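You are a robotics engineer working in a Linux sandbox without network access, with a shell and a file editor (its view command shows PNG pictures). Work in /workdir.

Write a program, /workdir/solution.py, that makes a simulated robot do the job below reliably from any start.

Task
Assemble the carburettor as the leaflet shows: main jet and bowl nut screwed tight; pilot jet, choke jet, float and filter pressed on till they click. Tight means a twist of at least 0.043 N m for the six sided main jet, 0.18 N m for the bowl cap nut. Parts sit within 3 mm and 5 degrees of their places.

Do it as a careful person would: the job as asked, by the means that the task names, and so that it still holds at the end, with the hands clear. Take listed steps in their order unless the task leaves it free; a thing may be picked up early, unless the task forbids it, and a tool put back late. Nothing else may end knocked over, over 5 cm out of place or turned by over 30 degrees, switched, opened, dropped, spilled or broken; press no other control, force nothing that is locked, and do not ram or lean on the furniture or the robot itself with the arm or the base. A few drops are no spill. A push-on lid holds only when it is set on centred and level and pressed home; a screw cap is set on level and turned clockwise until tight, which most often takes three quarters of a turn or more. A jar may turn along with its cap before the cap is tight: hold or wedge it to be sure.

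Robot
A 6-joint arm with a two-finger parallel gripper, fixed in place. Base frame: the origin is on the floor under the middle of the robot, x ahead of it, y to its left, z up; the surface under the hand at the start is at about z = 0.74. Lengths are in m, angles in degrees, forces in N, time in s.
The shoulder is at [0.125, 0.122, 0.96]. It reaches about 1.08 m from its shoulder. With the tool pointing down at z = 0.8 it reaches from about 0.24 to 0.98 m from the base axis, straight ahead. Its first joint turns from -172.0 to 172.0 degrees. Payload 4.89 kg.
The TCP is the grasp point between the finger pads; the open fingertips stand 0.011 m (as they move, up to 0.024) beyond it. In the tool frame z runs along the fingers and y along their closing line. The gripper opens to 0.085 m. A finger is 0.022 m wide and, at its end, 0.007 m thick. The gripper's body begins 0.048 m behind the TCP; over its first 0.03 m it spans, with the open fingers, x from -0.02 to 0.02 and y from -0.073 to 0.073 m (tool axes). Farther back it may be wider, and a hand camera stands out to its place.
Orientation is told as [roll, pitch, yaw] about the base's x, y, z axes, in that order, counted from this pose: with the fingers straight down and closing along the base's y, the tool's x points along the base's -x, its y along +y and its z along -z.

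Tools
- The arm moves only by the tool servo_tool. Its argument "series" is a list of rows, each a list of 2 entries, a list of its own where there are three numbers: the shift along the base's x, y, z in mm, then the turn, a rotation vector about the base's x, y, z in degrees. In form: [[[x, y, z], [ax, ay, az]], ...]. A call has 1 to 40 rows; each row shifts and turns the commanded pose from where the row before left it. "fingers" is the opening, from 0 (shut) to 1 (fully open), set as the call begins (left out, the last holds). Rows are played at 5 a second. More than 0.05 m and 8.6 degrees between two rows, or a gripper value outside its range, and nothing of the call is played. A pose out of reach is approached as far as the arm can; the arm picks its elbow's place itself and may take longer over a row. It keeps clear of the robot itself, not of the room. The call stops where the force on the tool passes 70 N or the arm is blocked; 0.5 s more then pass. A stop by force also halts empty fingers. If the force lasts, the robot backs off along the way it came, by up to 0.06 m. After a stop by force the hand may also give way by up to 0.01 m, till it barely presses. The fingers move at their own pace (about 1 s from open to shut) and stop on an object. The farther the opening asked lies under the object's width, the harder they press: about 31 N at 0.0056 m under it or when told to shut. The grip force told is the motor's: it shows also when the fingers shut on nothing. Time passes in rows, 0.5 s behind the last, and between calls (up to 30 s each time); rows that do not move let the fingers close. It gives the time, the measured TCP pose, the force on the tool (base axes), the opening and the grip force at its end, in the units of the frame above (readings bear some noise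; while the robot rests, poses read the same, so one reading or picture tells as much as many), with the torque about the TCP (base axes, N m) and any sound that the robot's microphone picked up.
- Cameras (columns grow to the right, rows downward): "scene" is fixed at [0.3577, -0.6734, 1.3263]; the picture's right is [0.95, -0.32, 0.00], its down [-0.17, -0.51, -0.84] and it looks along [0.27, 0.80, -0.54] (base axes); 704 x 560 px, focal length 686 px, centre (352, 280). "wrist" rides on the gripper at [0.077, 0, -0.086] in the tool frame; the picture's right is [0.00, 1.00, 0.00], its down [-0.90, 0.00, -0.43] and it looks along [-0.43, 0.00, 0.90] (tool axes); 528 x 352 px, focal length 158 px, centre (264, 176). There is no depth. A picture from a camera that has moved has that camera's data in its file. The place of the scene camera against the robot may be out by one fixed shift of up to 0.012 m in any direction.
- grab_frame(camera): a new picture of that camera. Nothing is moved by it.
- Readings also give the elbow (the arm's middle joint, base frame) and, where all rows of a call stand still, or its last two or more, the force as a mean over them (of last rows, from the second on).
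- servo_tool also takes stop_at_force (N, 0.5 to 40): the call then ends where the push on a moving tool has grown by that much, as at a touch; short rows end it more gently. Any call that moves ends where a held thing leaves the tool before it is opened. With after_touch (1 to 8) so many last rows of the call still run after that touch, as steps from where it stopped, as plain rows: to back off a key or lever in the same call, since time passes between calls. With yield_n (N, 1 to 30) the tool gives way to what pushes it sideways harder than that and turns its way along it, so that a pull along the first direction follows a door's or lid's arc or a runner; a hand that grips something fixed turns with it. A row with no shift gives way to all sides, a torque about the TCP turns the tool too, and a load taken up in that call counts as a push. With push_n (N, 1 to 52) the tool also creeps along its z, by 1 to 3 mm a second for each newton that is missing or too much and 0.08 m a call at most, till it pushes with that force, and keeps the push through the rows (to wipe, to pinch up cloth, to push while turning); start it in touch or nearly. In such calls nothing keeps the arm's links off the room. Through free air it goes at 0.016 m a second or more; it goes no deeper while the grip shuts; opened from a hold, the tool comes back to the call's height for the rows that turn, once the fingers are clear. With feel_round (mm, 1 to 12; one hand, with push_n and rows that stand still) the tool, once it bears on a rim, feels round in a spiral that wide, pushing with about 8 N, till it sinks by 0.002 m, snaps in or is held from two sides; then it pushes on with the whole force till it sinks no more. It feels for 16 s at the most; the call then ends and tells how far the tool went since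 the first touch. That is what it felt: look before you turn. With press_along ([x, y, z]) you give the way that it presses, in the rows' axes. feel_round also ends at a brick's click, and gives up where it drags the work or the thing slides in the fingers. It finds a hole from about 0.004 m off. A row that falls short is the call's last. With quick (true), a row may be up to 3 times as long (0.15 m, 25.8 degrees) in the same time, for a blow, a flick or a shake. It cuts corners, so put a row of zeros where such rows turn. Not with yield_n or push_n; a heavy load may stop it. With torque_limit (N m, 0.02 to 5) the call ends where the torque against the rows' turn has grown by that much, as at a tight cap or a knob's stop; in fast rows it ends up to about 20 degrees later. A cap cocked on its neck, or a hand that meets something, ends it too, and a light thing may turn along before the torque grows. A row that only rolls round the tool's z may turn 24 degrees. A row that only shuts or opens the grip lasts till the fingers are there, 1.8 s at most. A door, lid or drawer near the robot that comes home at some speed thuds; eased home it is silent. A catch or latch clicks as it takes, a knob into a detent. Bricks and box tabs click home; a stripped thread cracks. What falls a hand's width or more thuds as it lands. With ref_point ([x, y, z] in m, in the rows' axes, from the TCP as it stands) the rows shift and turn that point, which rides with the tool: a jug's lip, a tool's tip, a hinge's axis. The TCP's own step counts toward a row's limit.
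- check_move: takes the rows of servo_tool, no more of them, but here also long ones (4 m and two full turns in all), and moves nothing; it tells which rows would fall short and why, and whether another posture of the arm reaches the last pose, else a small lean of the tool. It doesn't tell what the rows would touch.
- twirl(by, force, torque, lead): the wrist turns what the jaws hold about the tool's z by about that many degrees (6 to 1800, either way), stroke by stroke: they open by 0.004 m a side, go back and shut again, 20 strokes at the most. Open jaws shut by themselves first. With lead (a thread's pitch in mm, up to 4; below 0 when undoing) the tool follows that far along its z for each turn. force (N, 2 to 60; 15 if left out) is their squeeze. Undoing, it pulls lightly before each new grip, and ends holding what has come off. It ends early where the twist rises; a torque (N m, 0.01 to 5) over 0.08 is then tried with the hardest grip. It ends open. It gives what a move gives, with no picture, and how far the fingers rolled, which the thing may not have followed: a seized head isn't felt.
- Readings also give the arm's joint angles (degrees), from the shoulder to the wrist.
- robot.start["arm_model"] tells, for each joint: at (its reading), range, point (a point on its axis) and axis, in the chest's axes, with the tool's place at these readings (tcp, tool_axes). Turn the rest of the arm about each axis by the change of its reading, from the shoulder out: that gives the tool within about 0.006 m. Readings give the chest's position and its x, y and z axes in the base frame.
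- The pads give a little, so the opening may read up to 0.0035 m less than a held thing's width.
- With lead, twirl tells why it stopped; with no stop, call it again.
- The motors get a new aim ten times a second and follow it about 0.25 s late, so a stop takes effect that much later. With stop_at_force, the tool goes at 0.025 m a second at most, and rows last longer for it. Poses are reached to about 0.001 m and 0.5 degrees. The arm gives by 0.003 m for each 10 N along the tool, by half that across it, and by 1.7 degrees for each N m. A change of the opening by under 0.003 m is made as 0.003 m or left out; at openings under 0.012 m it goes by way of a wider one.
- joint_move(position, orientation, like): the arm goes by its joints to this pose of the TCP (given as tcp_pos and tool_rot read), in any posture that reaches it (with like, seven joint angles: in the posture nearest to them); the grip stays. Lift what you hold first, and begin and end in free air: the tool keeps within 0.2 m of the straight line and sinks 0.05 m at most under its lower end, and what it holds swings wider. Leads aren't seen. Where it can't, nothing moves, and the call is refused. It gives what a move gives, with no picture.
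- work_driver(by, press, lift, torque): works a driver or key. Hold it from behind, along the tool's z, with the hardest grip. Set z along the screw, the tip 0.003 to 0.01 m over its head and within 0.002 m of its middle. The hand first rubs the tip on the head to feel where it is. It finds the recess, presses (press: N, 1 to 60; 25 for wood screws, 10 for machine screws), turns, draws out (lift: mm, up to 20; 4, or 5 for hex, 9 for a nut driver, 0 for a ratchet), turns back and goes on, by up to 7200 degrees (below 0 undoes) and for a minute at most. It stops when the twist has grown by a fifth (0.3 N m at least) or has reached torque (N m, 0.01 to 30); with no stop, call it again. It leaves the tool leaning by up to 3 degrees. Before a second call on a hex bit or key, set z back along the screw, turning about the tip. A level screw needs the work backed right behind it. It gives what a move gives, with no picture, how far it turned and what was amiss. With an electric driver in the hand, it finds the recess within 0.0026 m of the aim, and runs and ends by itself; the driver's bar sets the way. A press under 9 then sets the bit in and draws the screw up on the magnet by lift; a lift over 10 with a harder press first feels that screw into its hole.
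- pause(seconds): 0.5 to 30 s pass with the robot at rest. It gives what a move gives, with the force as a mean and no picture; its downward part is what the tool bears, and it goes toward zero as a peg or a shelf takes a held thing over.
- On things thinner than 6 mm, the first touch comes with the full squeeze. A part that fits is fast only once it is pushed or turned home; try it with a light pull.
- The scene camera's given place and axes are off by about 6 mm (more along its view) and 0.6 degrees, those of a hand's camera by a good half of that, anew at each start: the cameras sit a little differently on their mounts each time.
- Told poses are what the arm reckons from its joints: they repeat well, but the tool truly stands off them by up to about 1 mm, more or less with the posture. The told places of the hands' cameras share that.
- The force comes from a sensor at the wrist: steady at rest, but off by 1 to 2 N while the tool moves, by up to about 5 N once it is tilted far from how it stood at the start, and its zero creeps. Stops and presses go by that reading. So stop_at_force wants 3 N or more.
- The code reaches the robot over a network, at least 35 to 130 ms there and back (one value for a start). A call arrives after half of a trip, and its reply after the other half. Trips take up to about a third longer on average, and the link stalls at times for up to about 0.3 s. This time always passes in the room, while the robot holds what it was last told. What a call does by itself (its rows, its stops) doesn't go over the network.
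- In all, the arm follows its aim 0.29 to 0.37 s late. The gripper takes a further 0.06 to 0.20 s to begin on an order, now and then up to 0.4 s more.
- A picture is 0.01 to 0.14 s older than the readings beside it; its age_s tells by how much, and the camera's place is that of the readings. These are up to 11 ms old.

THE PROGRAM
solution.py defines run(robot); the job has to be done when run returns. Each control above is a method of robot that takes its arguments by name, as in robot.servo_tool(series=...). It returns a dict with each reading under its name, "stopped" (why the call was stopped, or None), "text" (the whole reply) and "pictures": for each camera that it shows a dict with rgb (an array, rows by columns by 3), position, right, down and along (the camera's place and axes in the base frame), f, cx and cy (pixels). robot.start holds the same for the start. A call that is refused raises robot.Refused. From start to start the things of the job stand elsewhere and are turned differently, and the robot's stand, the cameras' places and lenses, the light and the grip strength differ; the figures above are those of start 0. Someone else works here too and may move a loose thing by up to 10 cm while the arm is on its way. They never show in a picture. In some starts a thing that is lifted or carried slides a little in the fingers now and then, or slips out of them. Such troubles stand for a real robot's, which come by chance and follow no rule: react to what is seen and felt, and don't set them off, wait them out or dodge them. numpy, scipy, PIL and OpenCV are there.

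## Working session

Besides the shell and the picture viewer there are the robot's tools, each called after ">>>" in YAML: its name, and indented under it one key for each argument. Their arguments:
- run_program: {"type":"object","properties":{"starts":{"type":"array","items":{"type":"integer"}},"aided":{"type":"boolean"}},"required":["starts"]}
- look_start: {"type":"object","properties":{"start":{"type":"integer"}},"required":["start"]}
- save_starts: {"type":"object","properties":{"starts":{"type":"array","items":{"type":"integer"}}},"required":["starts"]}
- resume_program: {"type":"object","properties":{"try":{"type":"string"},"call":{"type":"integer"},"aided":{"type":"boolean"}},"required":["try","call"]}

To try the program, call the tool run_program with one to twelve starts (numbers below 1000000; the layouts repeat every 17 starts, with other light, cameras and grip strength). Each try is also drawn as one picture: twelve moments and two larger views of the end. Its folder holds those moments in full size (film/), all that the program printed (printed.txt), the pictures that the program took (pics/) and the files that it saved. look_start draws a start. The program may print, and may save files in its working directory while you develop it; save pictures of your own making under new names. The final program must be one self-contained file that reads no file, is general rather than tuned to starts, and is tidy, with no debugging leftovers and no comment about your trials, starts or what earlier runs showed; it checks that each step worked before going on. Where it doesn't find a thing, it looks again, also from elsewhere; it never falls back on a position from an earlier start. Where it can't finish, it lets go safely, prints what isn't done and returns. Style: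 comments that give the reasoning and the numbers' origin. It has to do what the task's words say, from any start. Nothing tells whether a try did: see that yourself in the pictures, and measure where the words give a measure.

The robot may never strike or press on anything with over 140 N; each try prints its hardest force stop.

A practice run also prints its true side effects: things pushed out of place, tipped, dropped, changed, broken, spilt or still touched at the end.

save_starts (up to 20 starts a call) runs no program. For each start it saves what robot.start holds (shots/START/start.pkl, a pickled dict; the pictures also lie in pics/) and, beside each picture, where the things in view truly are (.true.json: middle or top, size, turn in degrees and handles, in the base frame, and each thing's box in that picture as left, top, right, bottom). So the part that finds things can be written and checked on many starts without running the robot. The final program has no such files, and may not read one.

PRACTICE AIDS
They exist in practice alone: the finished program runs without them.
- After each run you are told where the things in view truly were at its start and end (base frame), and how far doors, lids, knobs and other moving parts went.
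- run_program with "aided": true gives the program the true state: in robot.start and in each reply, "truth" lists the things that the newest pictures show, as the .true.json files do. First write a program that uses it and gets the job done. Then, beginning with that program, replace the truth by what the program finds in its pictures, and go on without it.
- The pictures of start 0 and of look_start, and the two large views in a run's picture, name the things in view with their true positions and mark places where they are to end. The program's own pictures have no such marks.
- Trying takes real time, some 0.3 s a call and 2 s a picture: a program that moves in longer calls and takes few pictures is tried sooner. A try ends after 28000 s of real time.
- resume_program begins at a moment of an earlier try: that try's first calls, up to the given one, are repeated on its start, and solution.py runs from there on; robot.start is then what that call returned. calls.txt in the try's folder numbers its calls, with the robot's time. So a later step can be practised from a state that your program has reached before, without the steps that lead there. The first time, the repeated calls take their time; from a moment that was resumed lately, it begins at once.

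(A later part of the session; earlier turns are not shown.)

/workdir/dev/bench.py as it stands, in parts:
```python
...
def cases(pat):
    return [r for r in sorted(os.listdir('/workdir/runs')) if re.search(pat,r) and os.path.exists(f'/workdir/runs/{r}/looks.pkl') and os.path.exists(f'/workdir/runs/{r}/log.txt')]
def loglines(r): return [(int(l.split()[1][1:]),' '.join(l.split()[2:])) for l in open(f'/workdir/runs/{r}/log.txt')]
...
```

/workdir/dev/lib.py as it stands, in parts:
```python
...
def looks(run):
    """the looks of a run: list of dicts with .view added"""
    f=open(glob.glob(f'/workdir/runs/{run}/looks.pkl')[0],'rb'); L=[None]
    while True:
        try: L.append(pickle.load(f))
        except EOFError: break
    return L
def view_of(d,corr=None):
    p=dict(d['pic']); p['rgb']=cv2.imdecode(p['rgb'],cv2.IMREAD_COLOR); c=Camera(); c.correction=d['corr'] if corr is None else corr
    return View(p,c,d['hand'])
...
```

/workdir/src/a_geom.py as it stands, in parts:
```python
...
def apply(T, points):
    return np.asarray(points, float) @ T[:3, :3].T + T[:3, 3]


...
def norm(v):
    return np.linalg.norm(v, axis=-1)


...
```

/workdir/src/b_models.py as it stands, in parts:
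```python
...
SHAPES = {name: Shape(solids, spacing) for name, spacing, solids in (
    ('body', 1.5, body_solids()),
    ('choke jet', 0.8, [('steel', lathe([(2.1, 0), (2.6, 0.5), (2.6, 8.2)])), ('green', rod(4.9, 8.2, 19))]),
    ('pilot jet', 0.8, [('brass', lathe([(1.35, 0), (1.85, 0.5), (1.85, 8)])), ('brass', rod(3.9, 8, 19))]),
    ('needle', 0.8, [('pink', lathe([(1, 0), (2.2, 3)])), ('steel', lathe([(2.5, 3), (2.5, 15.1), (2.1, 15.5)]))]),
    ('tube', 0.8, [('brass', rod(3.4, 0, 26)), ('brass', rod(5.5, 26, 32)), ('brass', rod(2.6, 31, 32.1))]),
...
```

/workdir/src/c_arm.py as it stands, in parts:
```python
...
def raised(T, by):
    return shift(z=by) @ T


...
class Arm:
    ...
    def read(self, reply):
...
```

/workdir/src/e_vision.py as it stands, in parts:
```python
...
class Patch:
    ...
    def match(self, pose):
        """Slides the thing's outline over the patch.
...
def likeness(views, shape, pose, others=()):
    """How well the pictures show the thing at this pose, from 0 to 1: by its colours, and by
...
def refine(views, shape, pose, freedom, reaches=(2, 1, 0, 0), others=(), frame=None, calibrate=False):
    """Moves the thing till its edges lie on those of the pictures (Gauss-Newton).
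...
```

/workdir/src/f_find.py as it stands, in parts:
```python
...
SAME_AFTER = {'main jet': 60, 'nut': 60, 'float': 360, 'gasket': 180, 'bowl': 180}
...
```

```bash
cd /workdir && cat src/h_plan.py; cat dev/sub.py dev/lg.sh dev/sh.sh build.sh final.sh dev/t55.py
```

```text
# ---------------------------------------------------------------------------
# How each part is held and where it goes.
# ---------------------------------------------------------------------------

def grasps(width, z, x=0.0, tilt=0.0, along=0.0, spin=0.0):
    """A grasp with the camera on either side, as (tool pose in the part's frame, width).

    The fingers close along the part's y, after a spin about its axis. They come from its top,
    or tilted from there toward its x. The point `along` mm from the middle of the pads' tip
    edge is at (x, z) of the part.
    """
    G = turn(z=spin) @ shift(x, 0, z) @ turn(y=tilt) @ shift(-along, 0, fingertip(width)) @ DOWN
    return [(G, width), (G @ turn(z=180), width)]


def lying_grasps(width, z, depth):
    """Grasps of a lying part round the point z of its axis, reaching `depth` below the axis.

    They take it in the corner of the pads, with the hand tilted, so that the same tilt the
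    other way stands it upright.
    """
    found = []
    for tilt in (45, 38, 52, 32, 62):
        slope = np.tan(np.radians(tilt))
        found += grasps(width, z + np.clip(depth * (slope - 1 / slope) / 2, -4, 4), -depth, tilt, -11)
    return found


def flat_grasps(width, spin=0):
    """Grasps of a thin, flat part by its edge.

    The pads' tips are bevelled by 2 mm, so upright they have to reach under the part. Where it lies
    flat on something, only their corners get hold of it.
    """
    return (grasps(width, -3, spin=spin) + grasps(width, 0, tilt=45, along=11, spin=spin)
            + grasps(width, 0, tilt=32, along=11, spin=spin))


def pinches(name, pose):
    """Grasps from all sides that only serve to lay a part elsewhere, as (drawback, grasp, width).

    Pinched askew or off its middle, the part turns in the fingers: that is the drawback.
    """
    shape = SHAPES[name]
    skin, middle = apply(pose, np.vstack([SKINS[name], shape.points])), apply(pose, shape.middle)
    low, height = skin[:, 2].min(), np.ptp(skin[:, 2])
    lying = abs(pose[2, 2]) < 0.5
    axis = heading(pose[:3, 2] if lying else pose[:3, 0])
    square = 90 if lying else min(SAME_AFTER.get(name, 15), 90)
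    for yaw in range(0, 360, 15):
        frame = shift(*middle[:2], low + 0.3 + 0.2 * max(height - 10, 0)) @ turn(z=axis + yaw)
        reach = apply(inv(frame), skin)[:, 0].max()
        askew = abs(wrap(yaw - 90, square)) / 45 + 0.3 * (lying and abs(wrap(yaw, 180)) > 45)
        for tilt, step in product((0, -25, 25, -45, 45), np.linspace(-1, 1, 7)):
            # The pads' lowest point, which is a corner if they are tilted, moves along the part.
            along = step * (min(reach, 11) if tilt else 0.5 * reach + 7)
            tips = frame @ shift(along) @ turn(y=tilt) @ shift(-11 * np.sign(tilt))
            x, y, z = apply(inv(tips), skin).T
            covered, firm = y[(np.abs(x) < 11) & (z > 0)], (np.abs(x) < 9.5) & (z > 2.5)
            # The flat of the pads has to meet the part before their bevel does, and the palm must clear it.
            if firm.any() and np.ptp(y[firm]) > max(np.ptp(covered) - 0.3, 0.6 * np.ptp(y)) and z.max() < 58:
                width = np.ptp(covered)
                off = norm(apply(inv(tips), middle)[::2] - (x[firm].mean(), z[firm].mean())) / shape.radius
                if width < FULL_OPENING - 10:
                    G = inv(pose) @ tips @ shift(y=covered.min() + width / 2) @ grasps(width, 0)[0][0]
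                    yield askew + off + 0.02 * abs(along) + 0.01 * abs(tilt), G, width


class Fit(NamedTuple):
    """A part's place in the body's frame and how to get it there. Heights count from the seat."""
    seat: np.ndarray  # its pose when it's home
    turn: int         # the step in which it may be turned about its axis there (360: one way only)
    entry: float      # from this height on it can touch the body
    inside: float     # at this height it's surely past the rim
    release: float    # the hand takes it at least this deep
    push: float       # the force that takes it past the rim (N)
    grasps: list


FITS = {
    'choke jet': Fit(shift(-21, -13, 84.5), 15, 8.5, 4.8, 3.2, 10, lying_grasps(9.8, 15, 4.4) + grasps(9.8, 11)),
    'pilot jet': Fit(shift(-21, 13, 84.5), 15, 8.2, 4.8, 3.2, 10, lying_grasps(7.8, 15, 3.4) + grasps(7.8, 11)),
    'needle': Fit(shift(16, 0, 83.3), 15, 8.7, 6.2, 4.7, 3.5,
                  grasps(5, 10, along=-5) + grasps(5, 10, along=-7.5) + lying_grasps(5, 12.5, 2.1)),
    'tube': Fit(shift(0, 0, 92.4), 15, 25.6, 14, 10, 8, grasps(11, 23.5) + lying_grasps(11, 29, 5)),
    'main jet': Fit(shift(0, 0, 120.1), 15, 4.7, 4.2, 2.6, 5, lying_grasps(10.3, 9.5, 4) + grasps(9, 5, spin=90)),
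    'float': Fit(shift(6.9, 0, 88.2) @ turn(z=-90), 360, 6, 2.4, 0, 6, grasps(46, 4, 1, spin=90)),
    'gasket': Fit(shift(0, 0, 80) @ turn(z=90), 180, 4, 3.2, 1, 3, flat_grasps(68) + flat_grasps(60.2, 90)),
    'bowl': Fit(shift(0, 0, 81.5) @ turn(z=90), 180, 52, 7, 0, 8,
                grasps(58.2, 12, spin=90) + grasps(66.4, 12) + grasps(58.2, 20, spin=90) + grasps(66.4, 20)),
    'washer': Fit(shift(0, 0, 112.5), 15, 21, 4.9, 3.2, 3.5, flat_grasps(24.2)),
    'nut': Fit(shift(0, 0, 114), 15, 19, 13, 0, 6, grasps(22, 6, spin=90) + grasps(22, 12, spin=90)
               + grasps(25.4, 17, -9, 45, -11)),
    'filter': Fit(shift(26.1, -50.5, 73.8), 15, 11.7, 5, 0, 10, lying_grasps(22, 29, 9.5) + grasps(22, 25)),
}
# Width across the flats, height of the fingertips over the part's lower end, how much higher it stands
# when it's put on, the squeeze (N), the twist (N m: 1.4 times the least that is asked) and the pitch.
THREADS = {'main jet': (9, 6.3, 2.4, 20, 0.06, 0.8), 'nut': (22, 6, 3.8, 25, 0.25, 1.0)}


@cache
def turns(step):
    return [turn(z=angle) for angle in range(0, 360, step)]


def usable(T, slant=0.2):
    """The fingers close about level, and the hand leans less than the 63 degrees at which it meets the table."""
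    return abs(T[2, 1]) < slant and -T[2, 2] > 0.45


def rollovers(name, pose):
    """How often the part has to be rolled onto another side before one of its own grasps takes it to its seat."""
    return int(pose[2, 2] < -0.8) + int(pose[2, 2] < 0.5 and name in ('needle', 'float', 'bowl'))


def can_lay(name, rest, G, width):
    """Whether a hand that holds the part so can lay it in this way on a bare table."""
    pad = box(*hand_boxes(width)[0, :6])
    return any(usable(T) and apply(T, pad)[:, 2].min() > -0.8
               for T in (rest @ S @ G for S in turns(SAME_AFTER.get(name, 15))))


def room_to_grasp(room, T, width, floor, spares=(10, 6), wanted=0.5, aside=(0, 0)):
    """The room on the way down to a part, and the opening that gives it."""
    best = -np.inf, None
    for spare in spares:
        # The gap between the fingers and the part counts as room too.
        least = min(room.from_above(T, (width, width + spare), wanted, floor, aside), spare / 2 - 0.5)
        if least > best[0]:
            best = least, width + spare
        if least > 2.5:
            break
    return best


def ways_to_pick(name, pose, G, width, room):
    """[(room, part pose, opening), ...] for a grasp, the best first. The poses differ by the part's symmetry."""
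    ways = []
    for P in (pose @ S for S in turns(SAME_AFTER.get(name, 15))):
        # A part that isn't round has to be taken as it leans.
        if usable(P @ G, 0.45 if name in SAME_AFTER else 0.2):
            least, opening = room_to_grasp(room, P @ G, width, underside(name, pose))
            ways.append((least - 0.003 * abs(room.arm.posture(P @ G)[1]), P, opening))
    return sorted(ways, key=lambda way: -way[0])


def ways_to_fit(name, body, G, width, room):
    """[(room, seat pose, height over the seat at which to let go), ...] for a grasp, the best first."""
    fit, ways = FITS[name], []
    for S in (body @ fit.seat @ S for S in turns(fit.turn)):
        T = S @ G
        if usable(T):
            for height in sorted({0, fit.release / 2, fit.release}):
                least = min(room.from_above(raised(T, height), (width, width + 5), -1), 4)
                ways.append((least - 0.004 * abs(room.arm.posture(T)[1]) - 0.3 * height / fit.inside, S, height))
                if least > 1.5 or least < -8:
                    break
    return sorted(ways, key=lambda way: -way[0])


NUDGE = 9.0  # mm from the tower to where a part on the deck can be pinched


class Planner:
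    """Chooses among a part's grasps by the room that the hand has where it lies and at its seat."""

    EASY = 1.0   # mm of room that are worth no detour

    def __init__(self, name, body, room):
        self.name, self.body, self.room = name, body, room
        self.fittings = {}

    def picks(self, pose):
        """All ways to pick the part up, as (merit, (grasp, width, part pose, opening[, way in]))."""
        name = self.name
        for G, width in FITS[name].grasps:
            for least, P, opening in ways_to_pick(name, pose, G, width, self.room)[:1]:
                if least > 0:
                    yield min(least, 2.5), (G, width, P, opening)
        for drawback, G, width in pinches(name, pose) if name not in SET_OUT_AT else ():
            # Under the body's overhang, the fingers come in from outside, in the plane of their pads.
            out, side = (pose - self.body)[:3, 3], np.cross((pose @ G)[:3, 1], (0, 0, 1))[:2]
            for reach in (0, 30) if norm(out[:2]) < 90 and out[2] < 40 else (0,):
                aside = reach * np.sign(side @ out[:2]) * side
                least, opening = room_to_grasp(self.room, pose @ G, width, underside(name, pose), (10, 6, 4), -0.5, aside)
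                if least > -0.5:
                    yield min(least, 2.6) - drawback - 0.01 * reach, (G, width, pose, opening, aside)

    def moves(self, pose):
        """[(pick, way of resting), ...] to lay the part anew, those that leave the least to do first."""
        name, rests = self.name, RESTS[self.name]
        # A small part on its head is leant over by 60 degrees: let go, it topples.
        if pose[2, 2] < -0.8 and name not in ('float', 'bowl'):
            rests = rests + [(resting(name, x=120), 360), (resting(name, y=-120), 360)]
        moves = [(merit - 5 * rollovers(name, rest[0]), pick, rest) for merit, pick in self.picks(pose)
                 for rest in rests if can_lay(name, rest[0], *pick[:2])]
        return [move[1:] for move in sorted(moves, key=lambda move: -move[0])]

    def nudge(self, pose):
        """(tool pose, shift) by which one finger of the open hand pushes the part out into the open, or None."""
        skin = apply(pose, SKINS[self.name])
        low, clutter = skin[:, 2].min(), np.vstack(self.room.clouds)
        clutter = cKDTree(clutter[clutter[:, 2] > low + 2])
        ways = [(sum(min(clutter.query(skin + s * way)[0].min(), 3) for s in (0.15, 0.3, 0.5, 1)), way)
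                for way in (NUDGE * S[:3, 0] for S in turns(15))]

        def landing(tip):
            """How high the fingertip stands when its pad or the backing (on its +y side) bears on the part."""
            x, y, z = apply(inv(tip), skin).T
            return max(z[(np.abs(x) < 11) & (np.abs(y) < 3)].max(initial=0.7),
                       z[(np.abs(x) < 7.5) & (np.abs(y - 6) < 4)].max(initial=0) - 6)

        pushes = []
        for gap, way in sorted(ways, key=lambda f: -f[0])[:6]:
            middle = shift(*skin.mean(0)[:2], low) @ turn(z=heading(way))
            for back, side, S in product(np.arange(0, SHAPES[self.name].radius + 12, 1.5), range(-12, 13, 6), turns(30)):
                tip = middle @ shift(-back, side) @ S
                height = landing(tip)
                bite = landing(shift(*0.4 * way) @ tip) - height
                if bite > 0.7:
                    pushes.append((gap + min(bite, 3) - 0.1 * abs(side), raised(tip, height), way))
        for _, tip, way in sorted(pushes, key=lambda push: -push[0]):
            for G, width in grasps(FULL_OPENING, 0):
                T = tip @ shift(y=-width / 2 - 3.2) @ G
                if all(self.room.from_above(shift(*s * way) @ T, width, -0.5, low) > -0.5 for s in (0, 0.3, 0.6)):
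                    return T, way
        return None

    def direct(self, pose):
        """(room, grasp's number, pick, seat, height to let go) for the best way from the pose to the seat, or None."""
        plans = []
        for k, (G, width) in enumerate(FITS[self.name].grasps):
            picks = ways_to_pick(self.name, pose, G, width, self.room)
            if picks and picks[0][0] > 0:
                if k not in self.fittings:
                    self.fittings[k] = ways_to_fit(self.name, self.body, G, width, self.room)
                for room, seat, height in self.fittings[k][:1]:
                    # At the seat all is known to half a millimetre, and a graze only ends the push early.
                    if room > -1.5:
                        plans.append((min(picks[0][0], room + 3), k, (G, width, *picks[0][1:]), seat, height))
            if plans and plans[-1][0] > 1.9:
                break
        return max(plans, key=lambda plan: plan[0] - 0.05 * plan[1], default=None)

    def eases(self, place, wanted):
        """Whether the part can go on from this place: to its seat with the wanted room, or else rolled over again."""
        left = rollovers(self.name, place)
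        if left:
            return not wanted and any(rollovers(self.name, rest[0]) < left for _, rest in self.moves(place)[:1])
        # It won't lie there just as planned.
        nearly = (shift(*place[:3, 3] + (d, d, 0)) @ turn(z=2 * d) @ shift(*-place[:3, 3]) @ place for d in (0, -3, 3))
        return all((self.direct(T) or [0])[0] > wanted for T in nearly)
def sub(f, a, b, n=1):
    f='/workdir/src/'+f.replace('src/',''); s=open(f).read(); assert s.count(a)>=1, (f,a); assert n!=1 or s.count(a)==1,(f,a,s.count(a)); open(f,'w').write(s.replace(a,b))
def cut(f, a, b, new):
    """replaces from the start of a up to (not including) b"""
    f='/workdir/src/'+f.replace('src/',''); s=open(f).read(); assert s.count(a)==1,(f,a,s.count(a)); i=s.index(a); j=s.index(b,i+1) if b else len(s); open(f,'w').write(s[:i]+new+s[j:])
#!/bin/bash
# lg.sh run regex : compact log
grep -E "$2" /workdir/runs/$1/log.txt | sed -E 's/ the force on the tool/ F/; s/the twist at the wrist rose.*/TQ/; s/body <([^|]*)\|[^>]*>/b\1/; s/np.float64//; s/^ +//; s/-0\.0([,>| ])/0\1/g; s/([<,| ])0\.0([,>| ])/\10\2/g' | cut -c1-${3:-130}
#!/bin/bash
# sh.sh RUN [regex] : very compact log
dev/lg.sh $1 "${2:-DROP|plan|nudge|drawn|GOT|GIVEN|TROUBLE|grip}" 170 | grep -v 'skip' | sed -E 's/\|[^>]*>/>/; s/^[0-9]+ //; s/(choke|pilot|main) jet/\1/; s/TRUE /T/; s/ tilt / t/; s/\.[0-9]+([,> ]|$)/\1/g; s/-0([,> ])/0\1/g; s/plan [a-z]+/pl/; s/DROP ([a-z]+) \S+ \S+ ->/DROP \1 ->/; s/GOT.*/GOT/; s/TROUBLE [a-z]+/!/; s/(drawn|down|grip) [a-z]+/\1/' | cut -c1-60 | awk '{printf "%s; ", $0} /GOT|GIVEN/{print ""}' | cut -c1-${3:-900}
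#!/bin/bash
# build.sh [extra files]: concatenates the modules into solution.py
cd /workdir; cat "$@" > solution.py; python3 -c "import ast;ast.parse(open('solution.py').read())"
#!/bin/bash
# final.sh: the program without development lines
cd /workdir; cat src/[a-i]_*.py | grep -v '# DEV$' > solution.py; python3 -c "import ast;ast.parse(open('solution.py').read())"; grep -n 'DEV\|log(' solution.py | grep -v np.log; wc -l solution.py
exec(open('/workdir/dev/dbg.py').read())
def one(r):
    out=[]; L=None
    for p,l in loglines(r):
        m=re.match(r'inspect (gasket|bowl|washer)',l)
        if not m: continue
        L=L or looks(r); n=m.group(1); d=L[p]; 
        if n not in d['poses']: continue
        seat=d['poses'][n]; V=[view_of(L[p-1]),view_of(d)]; o=oth(d,n); sh=SHAPES[n]; t=tru(d,n)
        P=[refine(V,sh,raised(seat,z),(2,2,2,4,4,3*(n in SAME_AFTER)),(3,2,1,0),o) for z in (0,2.5,5)]
        s,T=max(((likeness(V,sh,T,o) or 0,T) for T in P),key=lambda f:f[0])
        off=norm(apply(T,sh.corners)-apply(seat,sh.corners)).max()
        def home(S):
            return max(likeness(V,sh,U,o) or 0 for U in (S,refine(V,sh,S,(.1,.1,.03,.03,.03,.1),(1,0),o)))
        fake=[home(seat@turn(x=4)@shift(y=1.5,z=-2)),home(seat@turn(y=-4)@shift(x=1.5,z=-2)),home(seat@shift(1.5,1.5,-4))]
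        out.append((n,r[1:3]+'_'+r[9:],s,off,s-home(seat),min(s-f for f in fake),t and t['tilt']))
    return out
from multiprocessing import Pool
with Pool(2) as P: R=sum(P.map(one,cases('^0(47|48|52)')),[])
for n in ('gasket','bowl','washer'):
    X=[x for x in R if x[0]==n]; print(n,len(X))
    print(' gain',np.sort([x[4] for x in X]).round(2)); print(' fake',np.sort([x[5] for x in X]).round(2))
    print([(x[1],round(x[2],2),round(x[3],1),round(x[4],2),x[6]) for x in X if x[3]>1.8])
```

```bash
cd /workdir && cat dev/dbg.py | head -40; cat > dev/t57.py <<'E'
exec(open('/workdir/dev/dbg.py').read())
def one(r):
    out=[]; L=None; seen=0
    for p,l in loglines(r):
        m=re.match(r'inspect (gasket|bowl|washer)',l)
        if not m: continue
        L=L or looks(r); n=m.group(1); d=L[p]; 
        if n not in d['poses']: continue
        seen+=1
        if seen>5: break
        seat=d['poses'][n]; V=[view_of(L[p-1]),view_of(d)]; o=oth(d,n); sh=SHAPES[n]; t=tru(d,n)
        P=[refine(V,sh,raised(seat,z),(2,2,2,4,4,3*(n in SAME_AFTER)),(3,2,1,0),o) for z in (0,2.5,5)]
        s,T=max(((likeness(V,sh,T,o) or 0,T) for T in P),key=lambda f:f[0])
        c=apply(T,sh.corners)-apply(seat,sh.corners)
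        out.append((n,r[1:3]+'_'+r[9:],s,norm(c).max(),np.ptp(c[:,2]),s-(likeness(V,sh,seat,o) or 0),t and t['tilt'], t and round(t['centre'][2]*1000-apply(seat,sh.middle)[2],1)))
    return out
from multiprocessing import Pool
with Pool(2) as P: R=sum(P.map(one,cases('^0(48|52|53|54)')),[])
import pickle; pickle.dump(R,open('/tmp/t57.pkl','wb'))
for n in ('gasket','bowl','washer'):
    X=[x for x in R if x[0]==n]; print(n,len(X))
    print([(x[1],round(x[2],2),round(x[3],1),round(x[4],1),round(x[5],2),x[6],x[7]) for x in X if max(x[3],x[4])>2 or (x[6] or 0)>1])
E
time python3 dev/t57.py | sed 's/np.float64//g'
```

```text
exec(open('/workdir/dev/bench.py').read().split("if __name__")[0])
def setup(r,p,name):
    L=looks(r); d=L[p+1]; w=world_of(r,d); w.arm.aim=w.arm.pose=L[p]['hand'][0]
    job=Job(FakeRobot(int(r.split('start')[1])%17)); job.world=w; job.arm=w.arm
    return L,w,job,Planner(name,w.body,w.room(name))
def descr(name,pose,G,width,op):
    T=pose@G; tip=apply(T,(0,0,fingertip(width))); mid=apply(pose,SHAPES[name].middle)
    loc=apply(inv(T),apply(pose,SHAPES[name].corners))
    return 'tilt %.0f closing-vs-axis %.0f w%.1f op%.0f part x %.1f..%.1f z-tip %.1f..%.1f'%(np.degrees(np.arccos(min(-T[2,2],1))),np.degrees(np.arccos(min(abs(G[2,1]),1))),width,op,loc[:,0].min(),loc[:,0].max(),loc[:,2].min()-fingertip(width),loc[:,2].max()-fingertip(width))
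gasket 40
[('52_113', (0.38), (2.6), (2.3), (-0.0), 0, (0.3)), ('52_120', (0.44), (2.8), (1.1), (0.0), 0, (-0.1)), ('53_120', (0.47), (3.0), (2.4), (0.02), 0, (-0.2)), ('53_126', (0.47), (2.0), (1.3), (0.01), 0, (0.7)), ('54_136', (0.53), (2.6), (4.9), (0.12), 4, (2.5))]
bowl 41
[('52_117', (0.53), (2.2), (3.1), (0.01), 0, (-0.4)), ('54_128', (0.5), (1.9), (2.1), (0.01), 0, (0.2)), ('54_136', (0.67), (4.7), (3.1), (0.21), 3, (2.9)), ('54_136', (0.68), (4.8), (3.0), (0.24), 3, (3.0)), ('54_136', (0.61), (4.8), (2.0), (0.2), 3, (3.0)), ('54_136', (0.64), (4.9), (2.9), (0.28), 3, (2.9))]
washer 37
[('54_130', (0.81), (1.2), (0.9), (0.11), 180, (-0.0))]
real	1m2.938s
user	1m59.455s
sys	0m1.469s
```

```bash
cd /workdir && cat src/f_find.py
```

```text
# ---------------------------------------------------------------------------
# Finding things.
# ---------------------------------------------------------------------------

# In the leaflet's order.
PARTS = ('choke jet', 'pilot jet', 'needle', 'tube', 'main jet', 'float', 'gasket', 'bowl', 'washer', 'nut', 'filter')


def underside(name, pose):
    return apply(pose, SHAPES[name].corners)[:, 2].min()


def resting(name, x=0.0, y=0.0):
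    """The thing turned about x and y, with its middle over the origin and its lowest point at z = 0."""
    T = turn(x=x, y=y)
    return shift(*-apply(T, SHAPES[name].middle)[:2], -underside(name, T)) @ T


# The ways that a thing can rest, the usual one first: (turn about x, turn about y, the yaw after
# which it looks the same again, 0 for a round thing). A lying part has its x up.
LYING, UPRIGHT, ON_HEAD = (0, -90, 360), (0, 0, 0), (180, 0, 0)
RESTS = {name: [(resting(name, x, y), period) for x, y, period in ways] for name, ways in {
    'body': [(0, 0, 360)], 'jet block': [(0, 0, 180)], 'ribbed board': [(0, 0, 180)], 'peg block': [(0, 0, 90)],
    'fuse block': [(0, 0, 180)], 'gasket': [(0, 0, 180)], 'washer': [UPRIGHT],
    'choke jet': [LYING, UPRIGHT, ON_HEAD], 'pilot jet': [LYING, UPRIGHT, ON_HEAD],
    'main jet': [LYING, (0, 0, 60), (180, 0, 60)], 'filter': [LYING, UPRIGHT],
    'needle': [UPRIGHT, LYING, ON_HEAD], 'tube': [UPRIGHT, (0, -85.4, 360), ON_HEAD],
    'float': [(0, 0, 360), (90, 0, 360), (180, 0, 360), (0, 90, 360), (0, -90, 360)],
    'bowl': [(0, 0, 180), (90, 0, 360), (0, 90, 360), (180, 0, 180)],
    'nut': [(0, 0, 60), LYING, (180, 0, 60)]}.items()}

# The steps in which a part that isn't round looks the same when turned about its axis.
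SAME_AFTER = {'main jet': 60, 'nut': 60, 'float': 360, 'gasket': 180, 'bowl': 180}

# The colour that gives a thing away, the radius of that blot, and its height over the table.
BLOTS = {'body': ('red', 55, 6), 'jet block': ('wood', 55, 10), 'ribbed board': ('wood', 30, 10),
         'peg block': ('wood', 25, 10), 'fuse block': ('pine', 55, 16), 'choke jet': ('green', 6, 5),
         'pilot jet': ('brass', 6, 4), 'main jet': ('brass', 6, 5), 'filter': ('cream', 13, 11),
         'needle': ('steel', 4, 10), 'tube': ('brass', 8, 16), 'float': ('black', 20, 10),
         'gasket': ('orange', 45, 15), 'bowl': ('grey', 32, 20), 'washer': ('red', 14, 18), 'nut': ('brass', 13, 12)}
SET_OUT_AT = {'gasket': [14], 'washer': [17]}


def inside(outline, points):
    """How far the points lie within an outline that is given by its half planes."""
    return -(points[:, :2] @ outline[:, :2].T + outline[:, 2]).max(1)


def plan_of(views, colour, points, others, bench=None, on_boards=False):
    """How much of a colour the views show at these points. Where they disagree, it counts less."""
    values, weights = [], []
    for view in views:
        weight = view.lookup(unclaimed(view, colour, others, on_boards), points) / view.grain(points) ** 2
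        value = view.lookup(view.colours[colour], points) / 255
        if bench is not None:
            table, outline = bench
            behind = view.eye + (points - view.eye) * (view.eye[2] - table) / (view.eye[2] - points[:, 2:])
            weight *= inside(outline, behind) > 5
        values.append(value)
        weights.append(weight)
    values, weights = np.array(values), np.array(weights)
    share = weights / np.maximum(weights.sum(0), 1e-9)
    mean = (share * values).sum(0)
    doubt = np.sqrt((share * (values - mean) ** 2).sum(0))
    return np.maximum(mean - 0.4 * doubt, 0) * (1 - 0.5 * share.max(0) ** 3)


def find_bench(views, body):
    """The bench's height and the half planes of its outline: the rectangle round the largest blue area."""
    x, y = np.mgrid[-400:400:4, -600:600:4]
    points = apply(body, np.c_[x.ravel(), y.ravel(), np.zeros(x.size)])
    blue = plan_of(views, 'bench', points, [(SHAPES['body'], body)]).reshape(x.shape) > 0.45
    labels, _ = ndimage.label(ndimage.binary_opening(blue, iterations=2))
    largest = labels.ravel() == 1 + np.bincount(labels.ravel())[1:].argmax()
    corners = cv2.boxPoints(cv2.minAreaRect(points[largest, :2].astype(np.float32)))
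    return body[2, 3], ConvexHull(corners).equations


def blots(views, name, centre, reach, others, bench, count, on_boards):
    """The places within reach of the centre (which lies on the table) where the thing's colour stands out."""
    if not views:
        return []
    colour, radius, height = BLOTS[name]
    step = max(radius / 4, 1.5)
    n = int(reach / step) + 8
    grid = np.dstack([*np.mgrid[-n:n + 1, -n:n + 1] * step, np.full((2 * n + 1,) * 2, height)])
    points = centre + grid.reshape(-1, 3)
    wanted = norm(grid[..., :2]).ravel() < reach + 2 * radius
    if bench is not None:
        wanted &= inside(bench[1], points) > 0
    for shape, pose in others:
        if shape is SHAPES['leaflet']:
            x, y, _ = apply(inv(pose), points).T
            wanted &= (x < -4) | (np.abs(y) > 225)
    plan = np.zeros(grid.shape[:2])
    plan.flat[wanted] = plan_of(views, colour, points[wanted], others, bench, on_boards)
    size = radius / step
    merit = cv2.GaussianBlur(plan, (0, 0), 0.55 * size) - cv2.GaussianBlur(plan, (0, 0), 1.5 * size)
    if bench is None:
        # The floor and the furniture have all kinds of colours, but no bench round them.
        blue = plan_of(views, 'bench', points, others).reshape(plan.shape)
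        merit *= ramp(cv2.GaussianBlur(blue, (0, 0), 1.5 * size), 0.03, 0.2)
    merit *= (merit == ndimage.maximum_filter(merit, int(3 * size) + 1)) & (norm(grid[..., :2]) < reach)
    order = np.argsort(-merit.ravel())[:count]
    return list(points[order[merit.flat[order] > max(0.004, 0.15 * merit.max())]])


def best_views(views, point, radius, others, count=4):
    """The views that show a thing of this radius at this point, the sharpest and most whole first."""
    rim = point + rod(radius + 3, 0, 0, sides=8)[:8]

    def blur(view):
        shown = (view.lookup(view.open, rim) > 0) & ~hidden(rim, view.eye, others)
        return view.grain(point) / (0.05 + shown.mean() ** 2)

    views = [view for view in views if view.sees(point) and not hidden(point[None], view.eye, others)[0]]
    return sorted(views, key=blur)[:count]


def levels(name, point, table, others, margin):
    """The heights on which a thing within a margin of this point may rest: the table, the red
    plate, boards and their ribs."""
    tops = [(table, -np.inf)]
    for shape, pose in others if name in PARTS else ():
        local = apply(inv(pose), point)[:2]
        for colour, corners in shape.solids if shape is not SHAPES['washer'] else ():
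            beyond = np.maximum(corners.min(0)[:2] - local, local - corners.max(0)[:2]).max()
            if colour in ('red', 'wood') and beyond < margin:
                tops.append((table + corners[:, 2].max(), beyond))
    lowest = max(top for top, beyond in tops if beyond < -margin)
    # The gasket and the washer are set out on ribs, which may not be known yet.
    return {top for top, _ in tops if top >= lowest} | {table + h for h in SET_OUT_AT.get(name, ())}


def resting_near(views, name, point, level, rests, others):
    """The poses in which the thing best fits the pictures, resting on a level near this point."""
    shape = SHAPES[name]
    for rest, period in rests if views else ():
        poses = [shift(*point[:2], level) @ turn(z=yaw) @ rest for yaw in np.arange(0, max(period, 1), 15)]
        patches = [Patch(view, shape, poses[0], 0.8 * shape.radius, others) for view in views[:2]]
        matches = [max((p.match(pose) for p in patches), key=lambda m: m[0] * m[1]) for pose in poses]
        scores = np.array([score * shown for score, shown, _ in matches])
        # The outline tells a hexagon's yaw badly, so its edges are tried from every start.
        peak = (scores >= np.roll(scores, 1)) & (scores >= np.roll(scores, -1)) | (period == 60)
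        slack = round(np.clip(0.2 * shape.radius / views[0].grain(point), 2, 6))
        for k in np.argsort(-scores * peak)[:min(peak.sum(), 3)]:
            yield refine(views, shape, matches[k][2], (4, 4, 0, 0, 0, 10), (slack, 2, 1, 0), others)


def find(views, name, centre, reach, others=(), bench=None, count=6, fallen=False):
    """Candidates for a thing, [(likeness, pose), ...], the likeliest first.

    One that has `fallen` may rest in any way and on anything; otherwise it is as things are set out.
    """
    shape, table, found = SHAPES[name], centre[2], []
    places = blots(views, name, centre, reach, others, bench, count, False)
    if fallen:
        places += [blot for blot in blots(views, name, centre, reach, others, bench, count, True)
                   if all(norm(blot - place) > 0.5 * shape.radius for place in places)]
    for blot in places:
        for level in levels(name, blot, table, others, 0.4 * shape.radius + 5):
            near = best_views(views, np.r_[blot[:2], max(blot[2], level + 4)], shape.radius, others)
            for pose in resting_near(near, name, blot, level, RESTS[name][:None if fallen else 1], others):
                if level in levels(name, apply(pose, shape.middle), table, others, 0.3 * shape.radius + 1):
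                    found.append((likeness(near, shape, pose, others) or 0.0, pose))
    return sorted(found, key=lambda f: -f[0])


def misfit(name, pose, table, others):
    """By how much a part would float or stick in something. It may be 1.5 mm: a board that it fell on
    may have been jolted."""
    skin = apply(pose, np.vstack([SKINS[name], SHAPES[name].centres]))
    gap = min(other.distances(apply(inv(T), skin)).min() for other, T in others)
    return max(abs(gap) - 1.5, 0) + 2 * max(table - 1.5 - skin[:, 2].min(), 0)


def find_on_body(views, name, body, others):
    """Candidates for a part that has fallen on the body. No colour stands out there, so all places are tried."""
    shape, found = SHAPES[name], []
    steps = np.linspace(-22, 22, int(44 / shape.radius) + 1) if shape.radius < 30 else [0]
    # The top of the bowl, or else the deck. What is too large for that lies across the sockets or the tower.
    covered = PARTS.index(name) > PARTS.index('bowl')
    for x, y, z in product(steps, steps, [112.5] if covered else [84] if shape.radius < 20 else [84, 96, 108]):
        point = apply(body, (x, y, z + 4))
        near = best_views(views, point, shape.radius, others)
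        for pose in resting_near(near, name, point, body[2, 3] + z, RESTS[name], others):
            if misfit(name, pose, body[2, 3], others) < (0.01 if shape.radius < 20 else 6):
                found.append((likeness(views, shape, pose, others) or 0.0, pose))
    return sorted(found, key=lambda f: -f[0])[:30]


def polish(views, name, pose, others):
    """Tries the fit from a few other yaws: a frame's inner and outer edges can trap it."""
    shape = SHAPES[name]
    found = [(likeness(views, shape, pose, others) or 0.0, pose)]
    middle = apply(pose, shape.middle)
    for yaw in (-9, -6, -3, 0, 3, 6, 9) if name in SAME_AFTER or abs(pose[2, 2]) < 0.5 else ():
        start = shift(*middle) @ turn(z=yaw) @ shift(*-middle) @ pose
        start = Patch(views[0], shape, start, 6, others).match(start)[2]
        start = refine(views, shape, start, (3, 3, 0, 0, 0, 4), (2, 1, 0, 0), others)
        found.append((likeness(views, shape, start, others) or 0.0, start))
    return max(found, key=lambda f: f[0])


def leaning(views, name, starts, table, others):
    """The best fit with the height and lean set free, as (likeness, pose): a fallen part may lean on something.

    The fit is nudged every way from each start, and then twice more from the best two.
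    """
    shape, found = SHAPES[name], [(0.0, starts[0])]
    nudges = ([(turn(*14 * turn(z=angle)[:3, 0]), 0.15 * shape.radius) for angle in range(0, 360, 60)]
              + [(turn(z=angle), 0) for angle in (-20, 20)] + [(np.eye(4), height) for height in (0, -4, 4)])
    for _ in range(3):
        for start in starts:
            middle = apply(start, shape.middle)
            ray = views[0].eye - middle
            for nudge, height in nudges:
                pose = shift(*middle + ray * height / ray[2]) @ nudge @ shift(*-middle) @ start
                pose = refine(views, shape, pose, (4, 4, 4, 12, 12, 8), (4, 3, 2, 1, 0), others)
                score = likeness(views, shape, pose, others) or 0.0
                found.append((score - 0.02 * misfit(name, pose, table, others), pose))
        found.sort(key=lambda f: -f[0])
        starts = [pose for _, pose in found[:2]]
    return found[0]


def bowl_is_upright(views, pose):
    """The bowl has the same outline either way up. Open side up, it's darker inside than at its rim."""
    sides = np.array([(s, t) for s in (-1, 1) for t in np.linspace(-0.7, 0.7, 8)])
    sides = np.vstack([sides, sides[:, ::-1]])
    rim, within = (apply(pose, np.c_[sides * (29.1 - d, 33.2 - d), np.full(len(sides), 31)]) for d in (1.4, 6))
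    rim, within = (np.hstack([view.lookup(view.rgb.sum(2), points) for view in views]) for points in (rim, within))
    shown = (rim > 0) & (within > 0)
    log('  rim', np.median(within[shown] / rim[shown]))  # DEV
    return not shown.any() or np.median(within[shown] / rim[shown]) > 0.85


def float_is_upright(views, pose, others):
    """Only its hinge tells: it stands 2.9 mm over the middle of the lobes, or as much under it.

    The fit of its height comes out about 1 mm low.
    """
    lobes, hinge = Shape(float_solids()[:2]), Shape(float_solids()[2:])
    midway = pose @ shift(z=-2.9)
    seen = refine(views, hinge, midway, (2, 2, 5, 0, 0, 2), (3, 2, 1, 0), others + [(lobes, pose)])
    log('  hinge', seen[2, 3] - midway[2, 3])  # DEV
    return seen[2, 3] - midway[2, 3] > -1.2


def right_way_up(views, name, pose, others):
    """The pose of a bowl or float that lies flat, turned over if a closer look says so."""
    if name not in ('bowl', 'float') or abs(pose[2, 2]) < 0.8:
        return pose
    turned = pose @ shift(z=2 * SHAPES[name].middle[2]) @ turn(y=180)
    up, down = (pose, turned) if pose[2, 2] > 0 else (turned, pose)
    upright = bowl_is_upright(views, up) if name == 'bowl' else float_is_upright(views, up, others)
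    return up if upright else down


def find_leaflets(views, body):
    """Poses of the leaflets behind the body: a 420 mm lower edge, with white behind it and bench before it."""
    step = 3.0
    x, y = np.mgrid[-40:360:step, -1000:600:step]
    points = apply(body, np.c_[x.ravel(), y.ravel(), np.zeros(x.size)])
    white, bench = (plan_of(views, c, points, [(SHAPES['body'], body)]) for c in ('white', 'bench'))
    plan = (white - bench).reshape(x.shape).astype(np.float32)
    dx, dy = np.mgrid[-105:106:step, -240:241:step]
    scores, yaws = [], np.arange(-20.0, 21.0)
    for yaw in yaws:
        u, v = np.tensordot(turn(z=-yaw)[:2, :2], [dx, dy], 1)
        sheet = (u > 0) & (u < 12) & (np.abs(v) < 210)
        around = (u > -12) & (u < 12) & ~sheet
        scores.append(cv2.filter2D(plan, -1, (sheet / sheet.sum() - around / around.sum()).astype(np.float32)))
    scores, found = np.array(scores), []
    while scores.max() > 0.8:
        k, i, j = np.unravel_index(scores.argmax(), scores.shape)
        found.append(body @ shift(x[i, j], y[i, j]) @ turn(z=yaws[k]))
        scores[:, np.abs(y - y[i, j]) < 420] = 0
    return found
```

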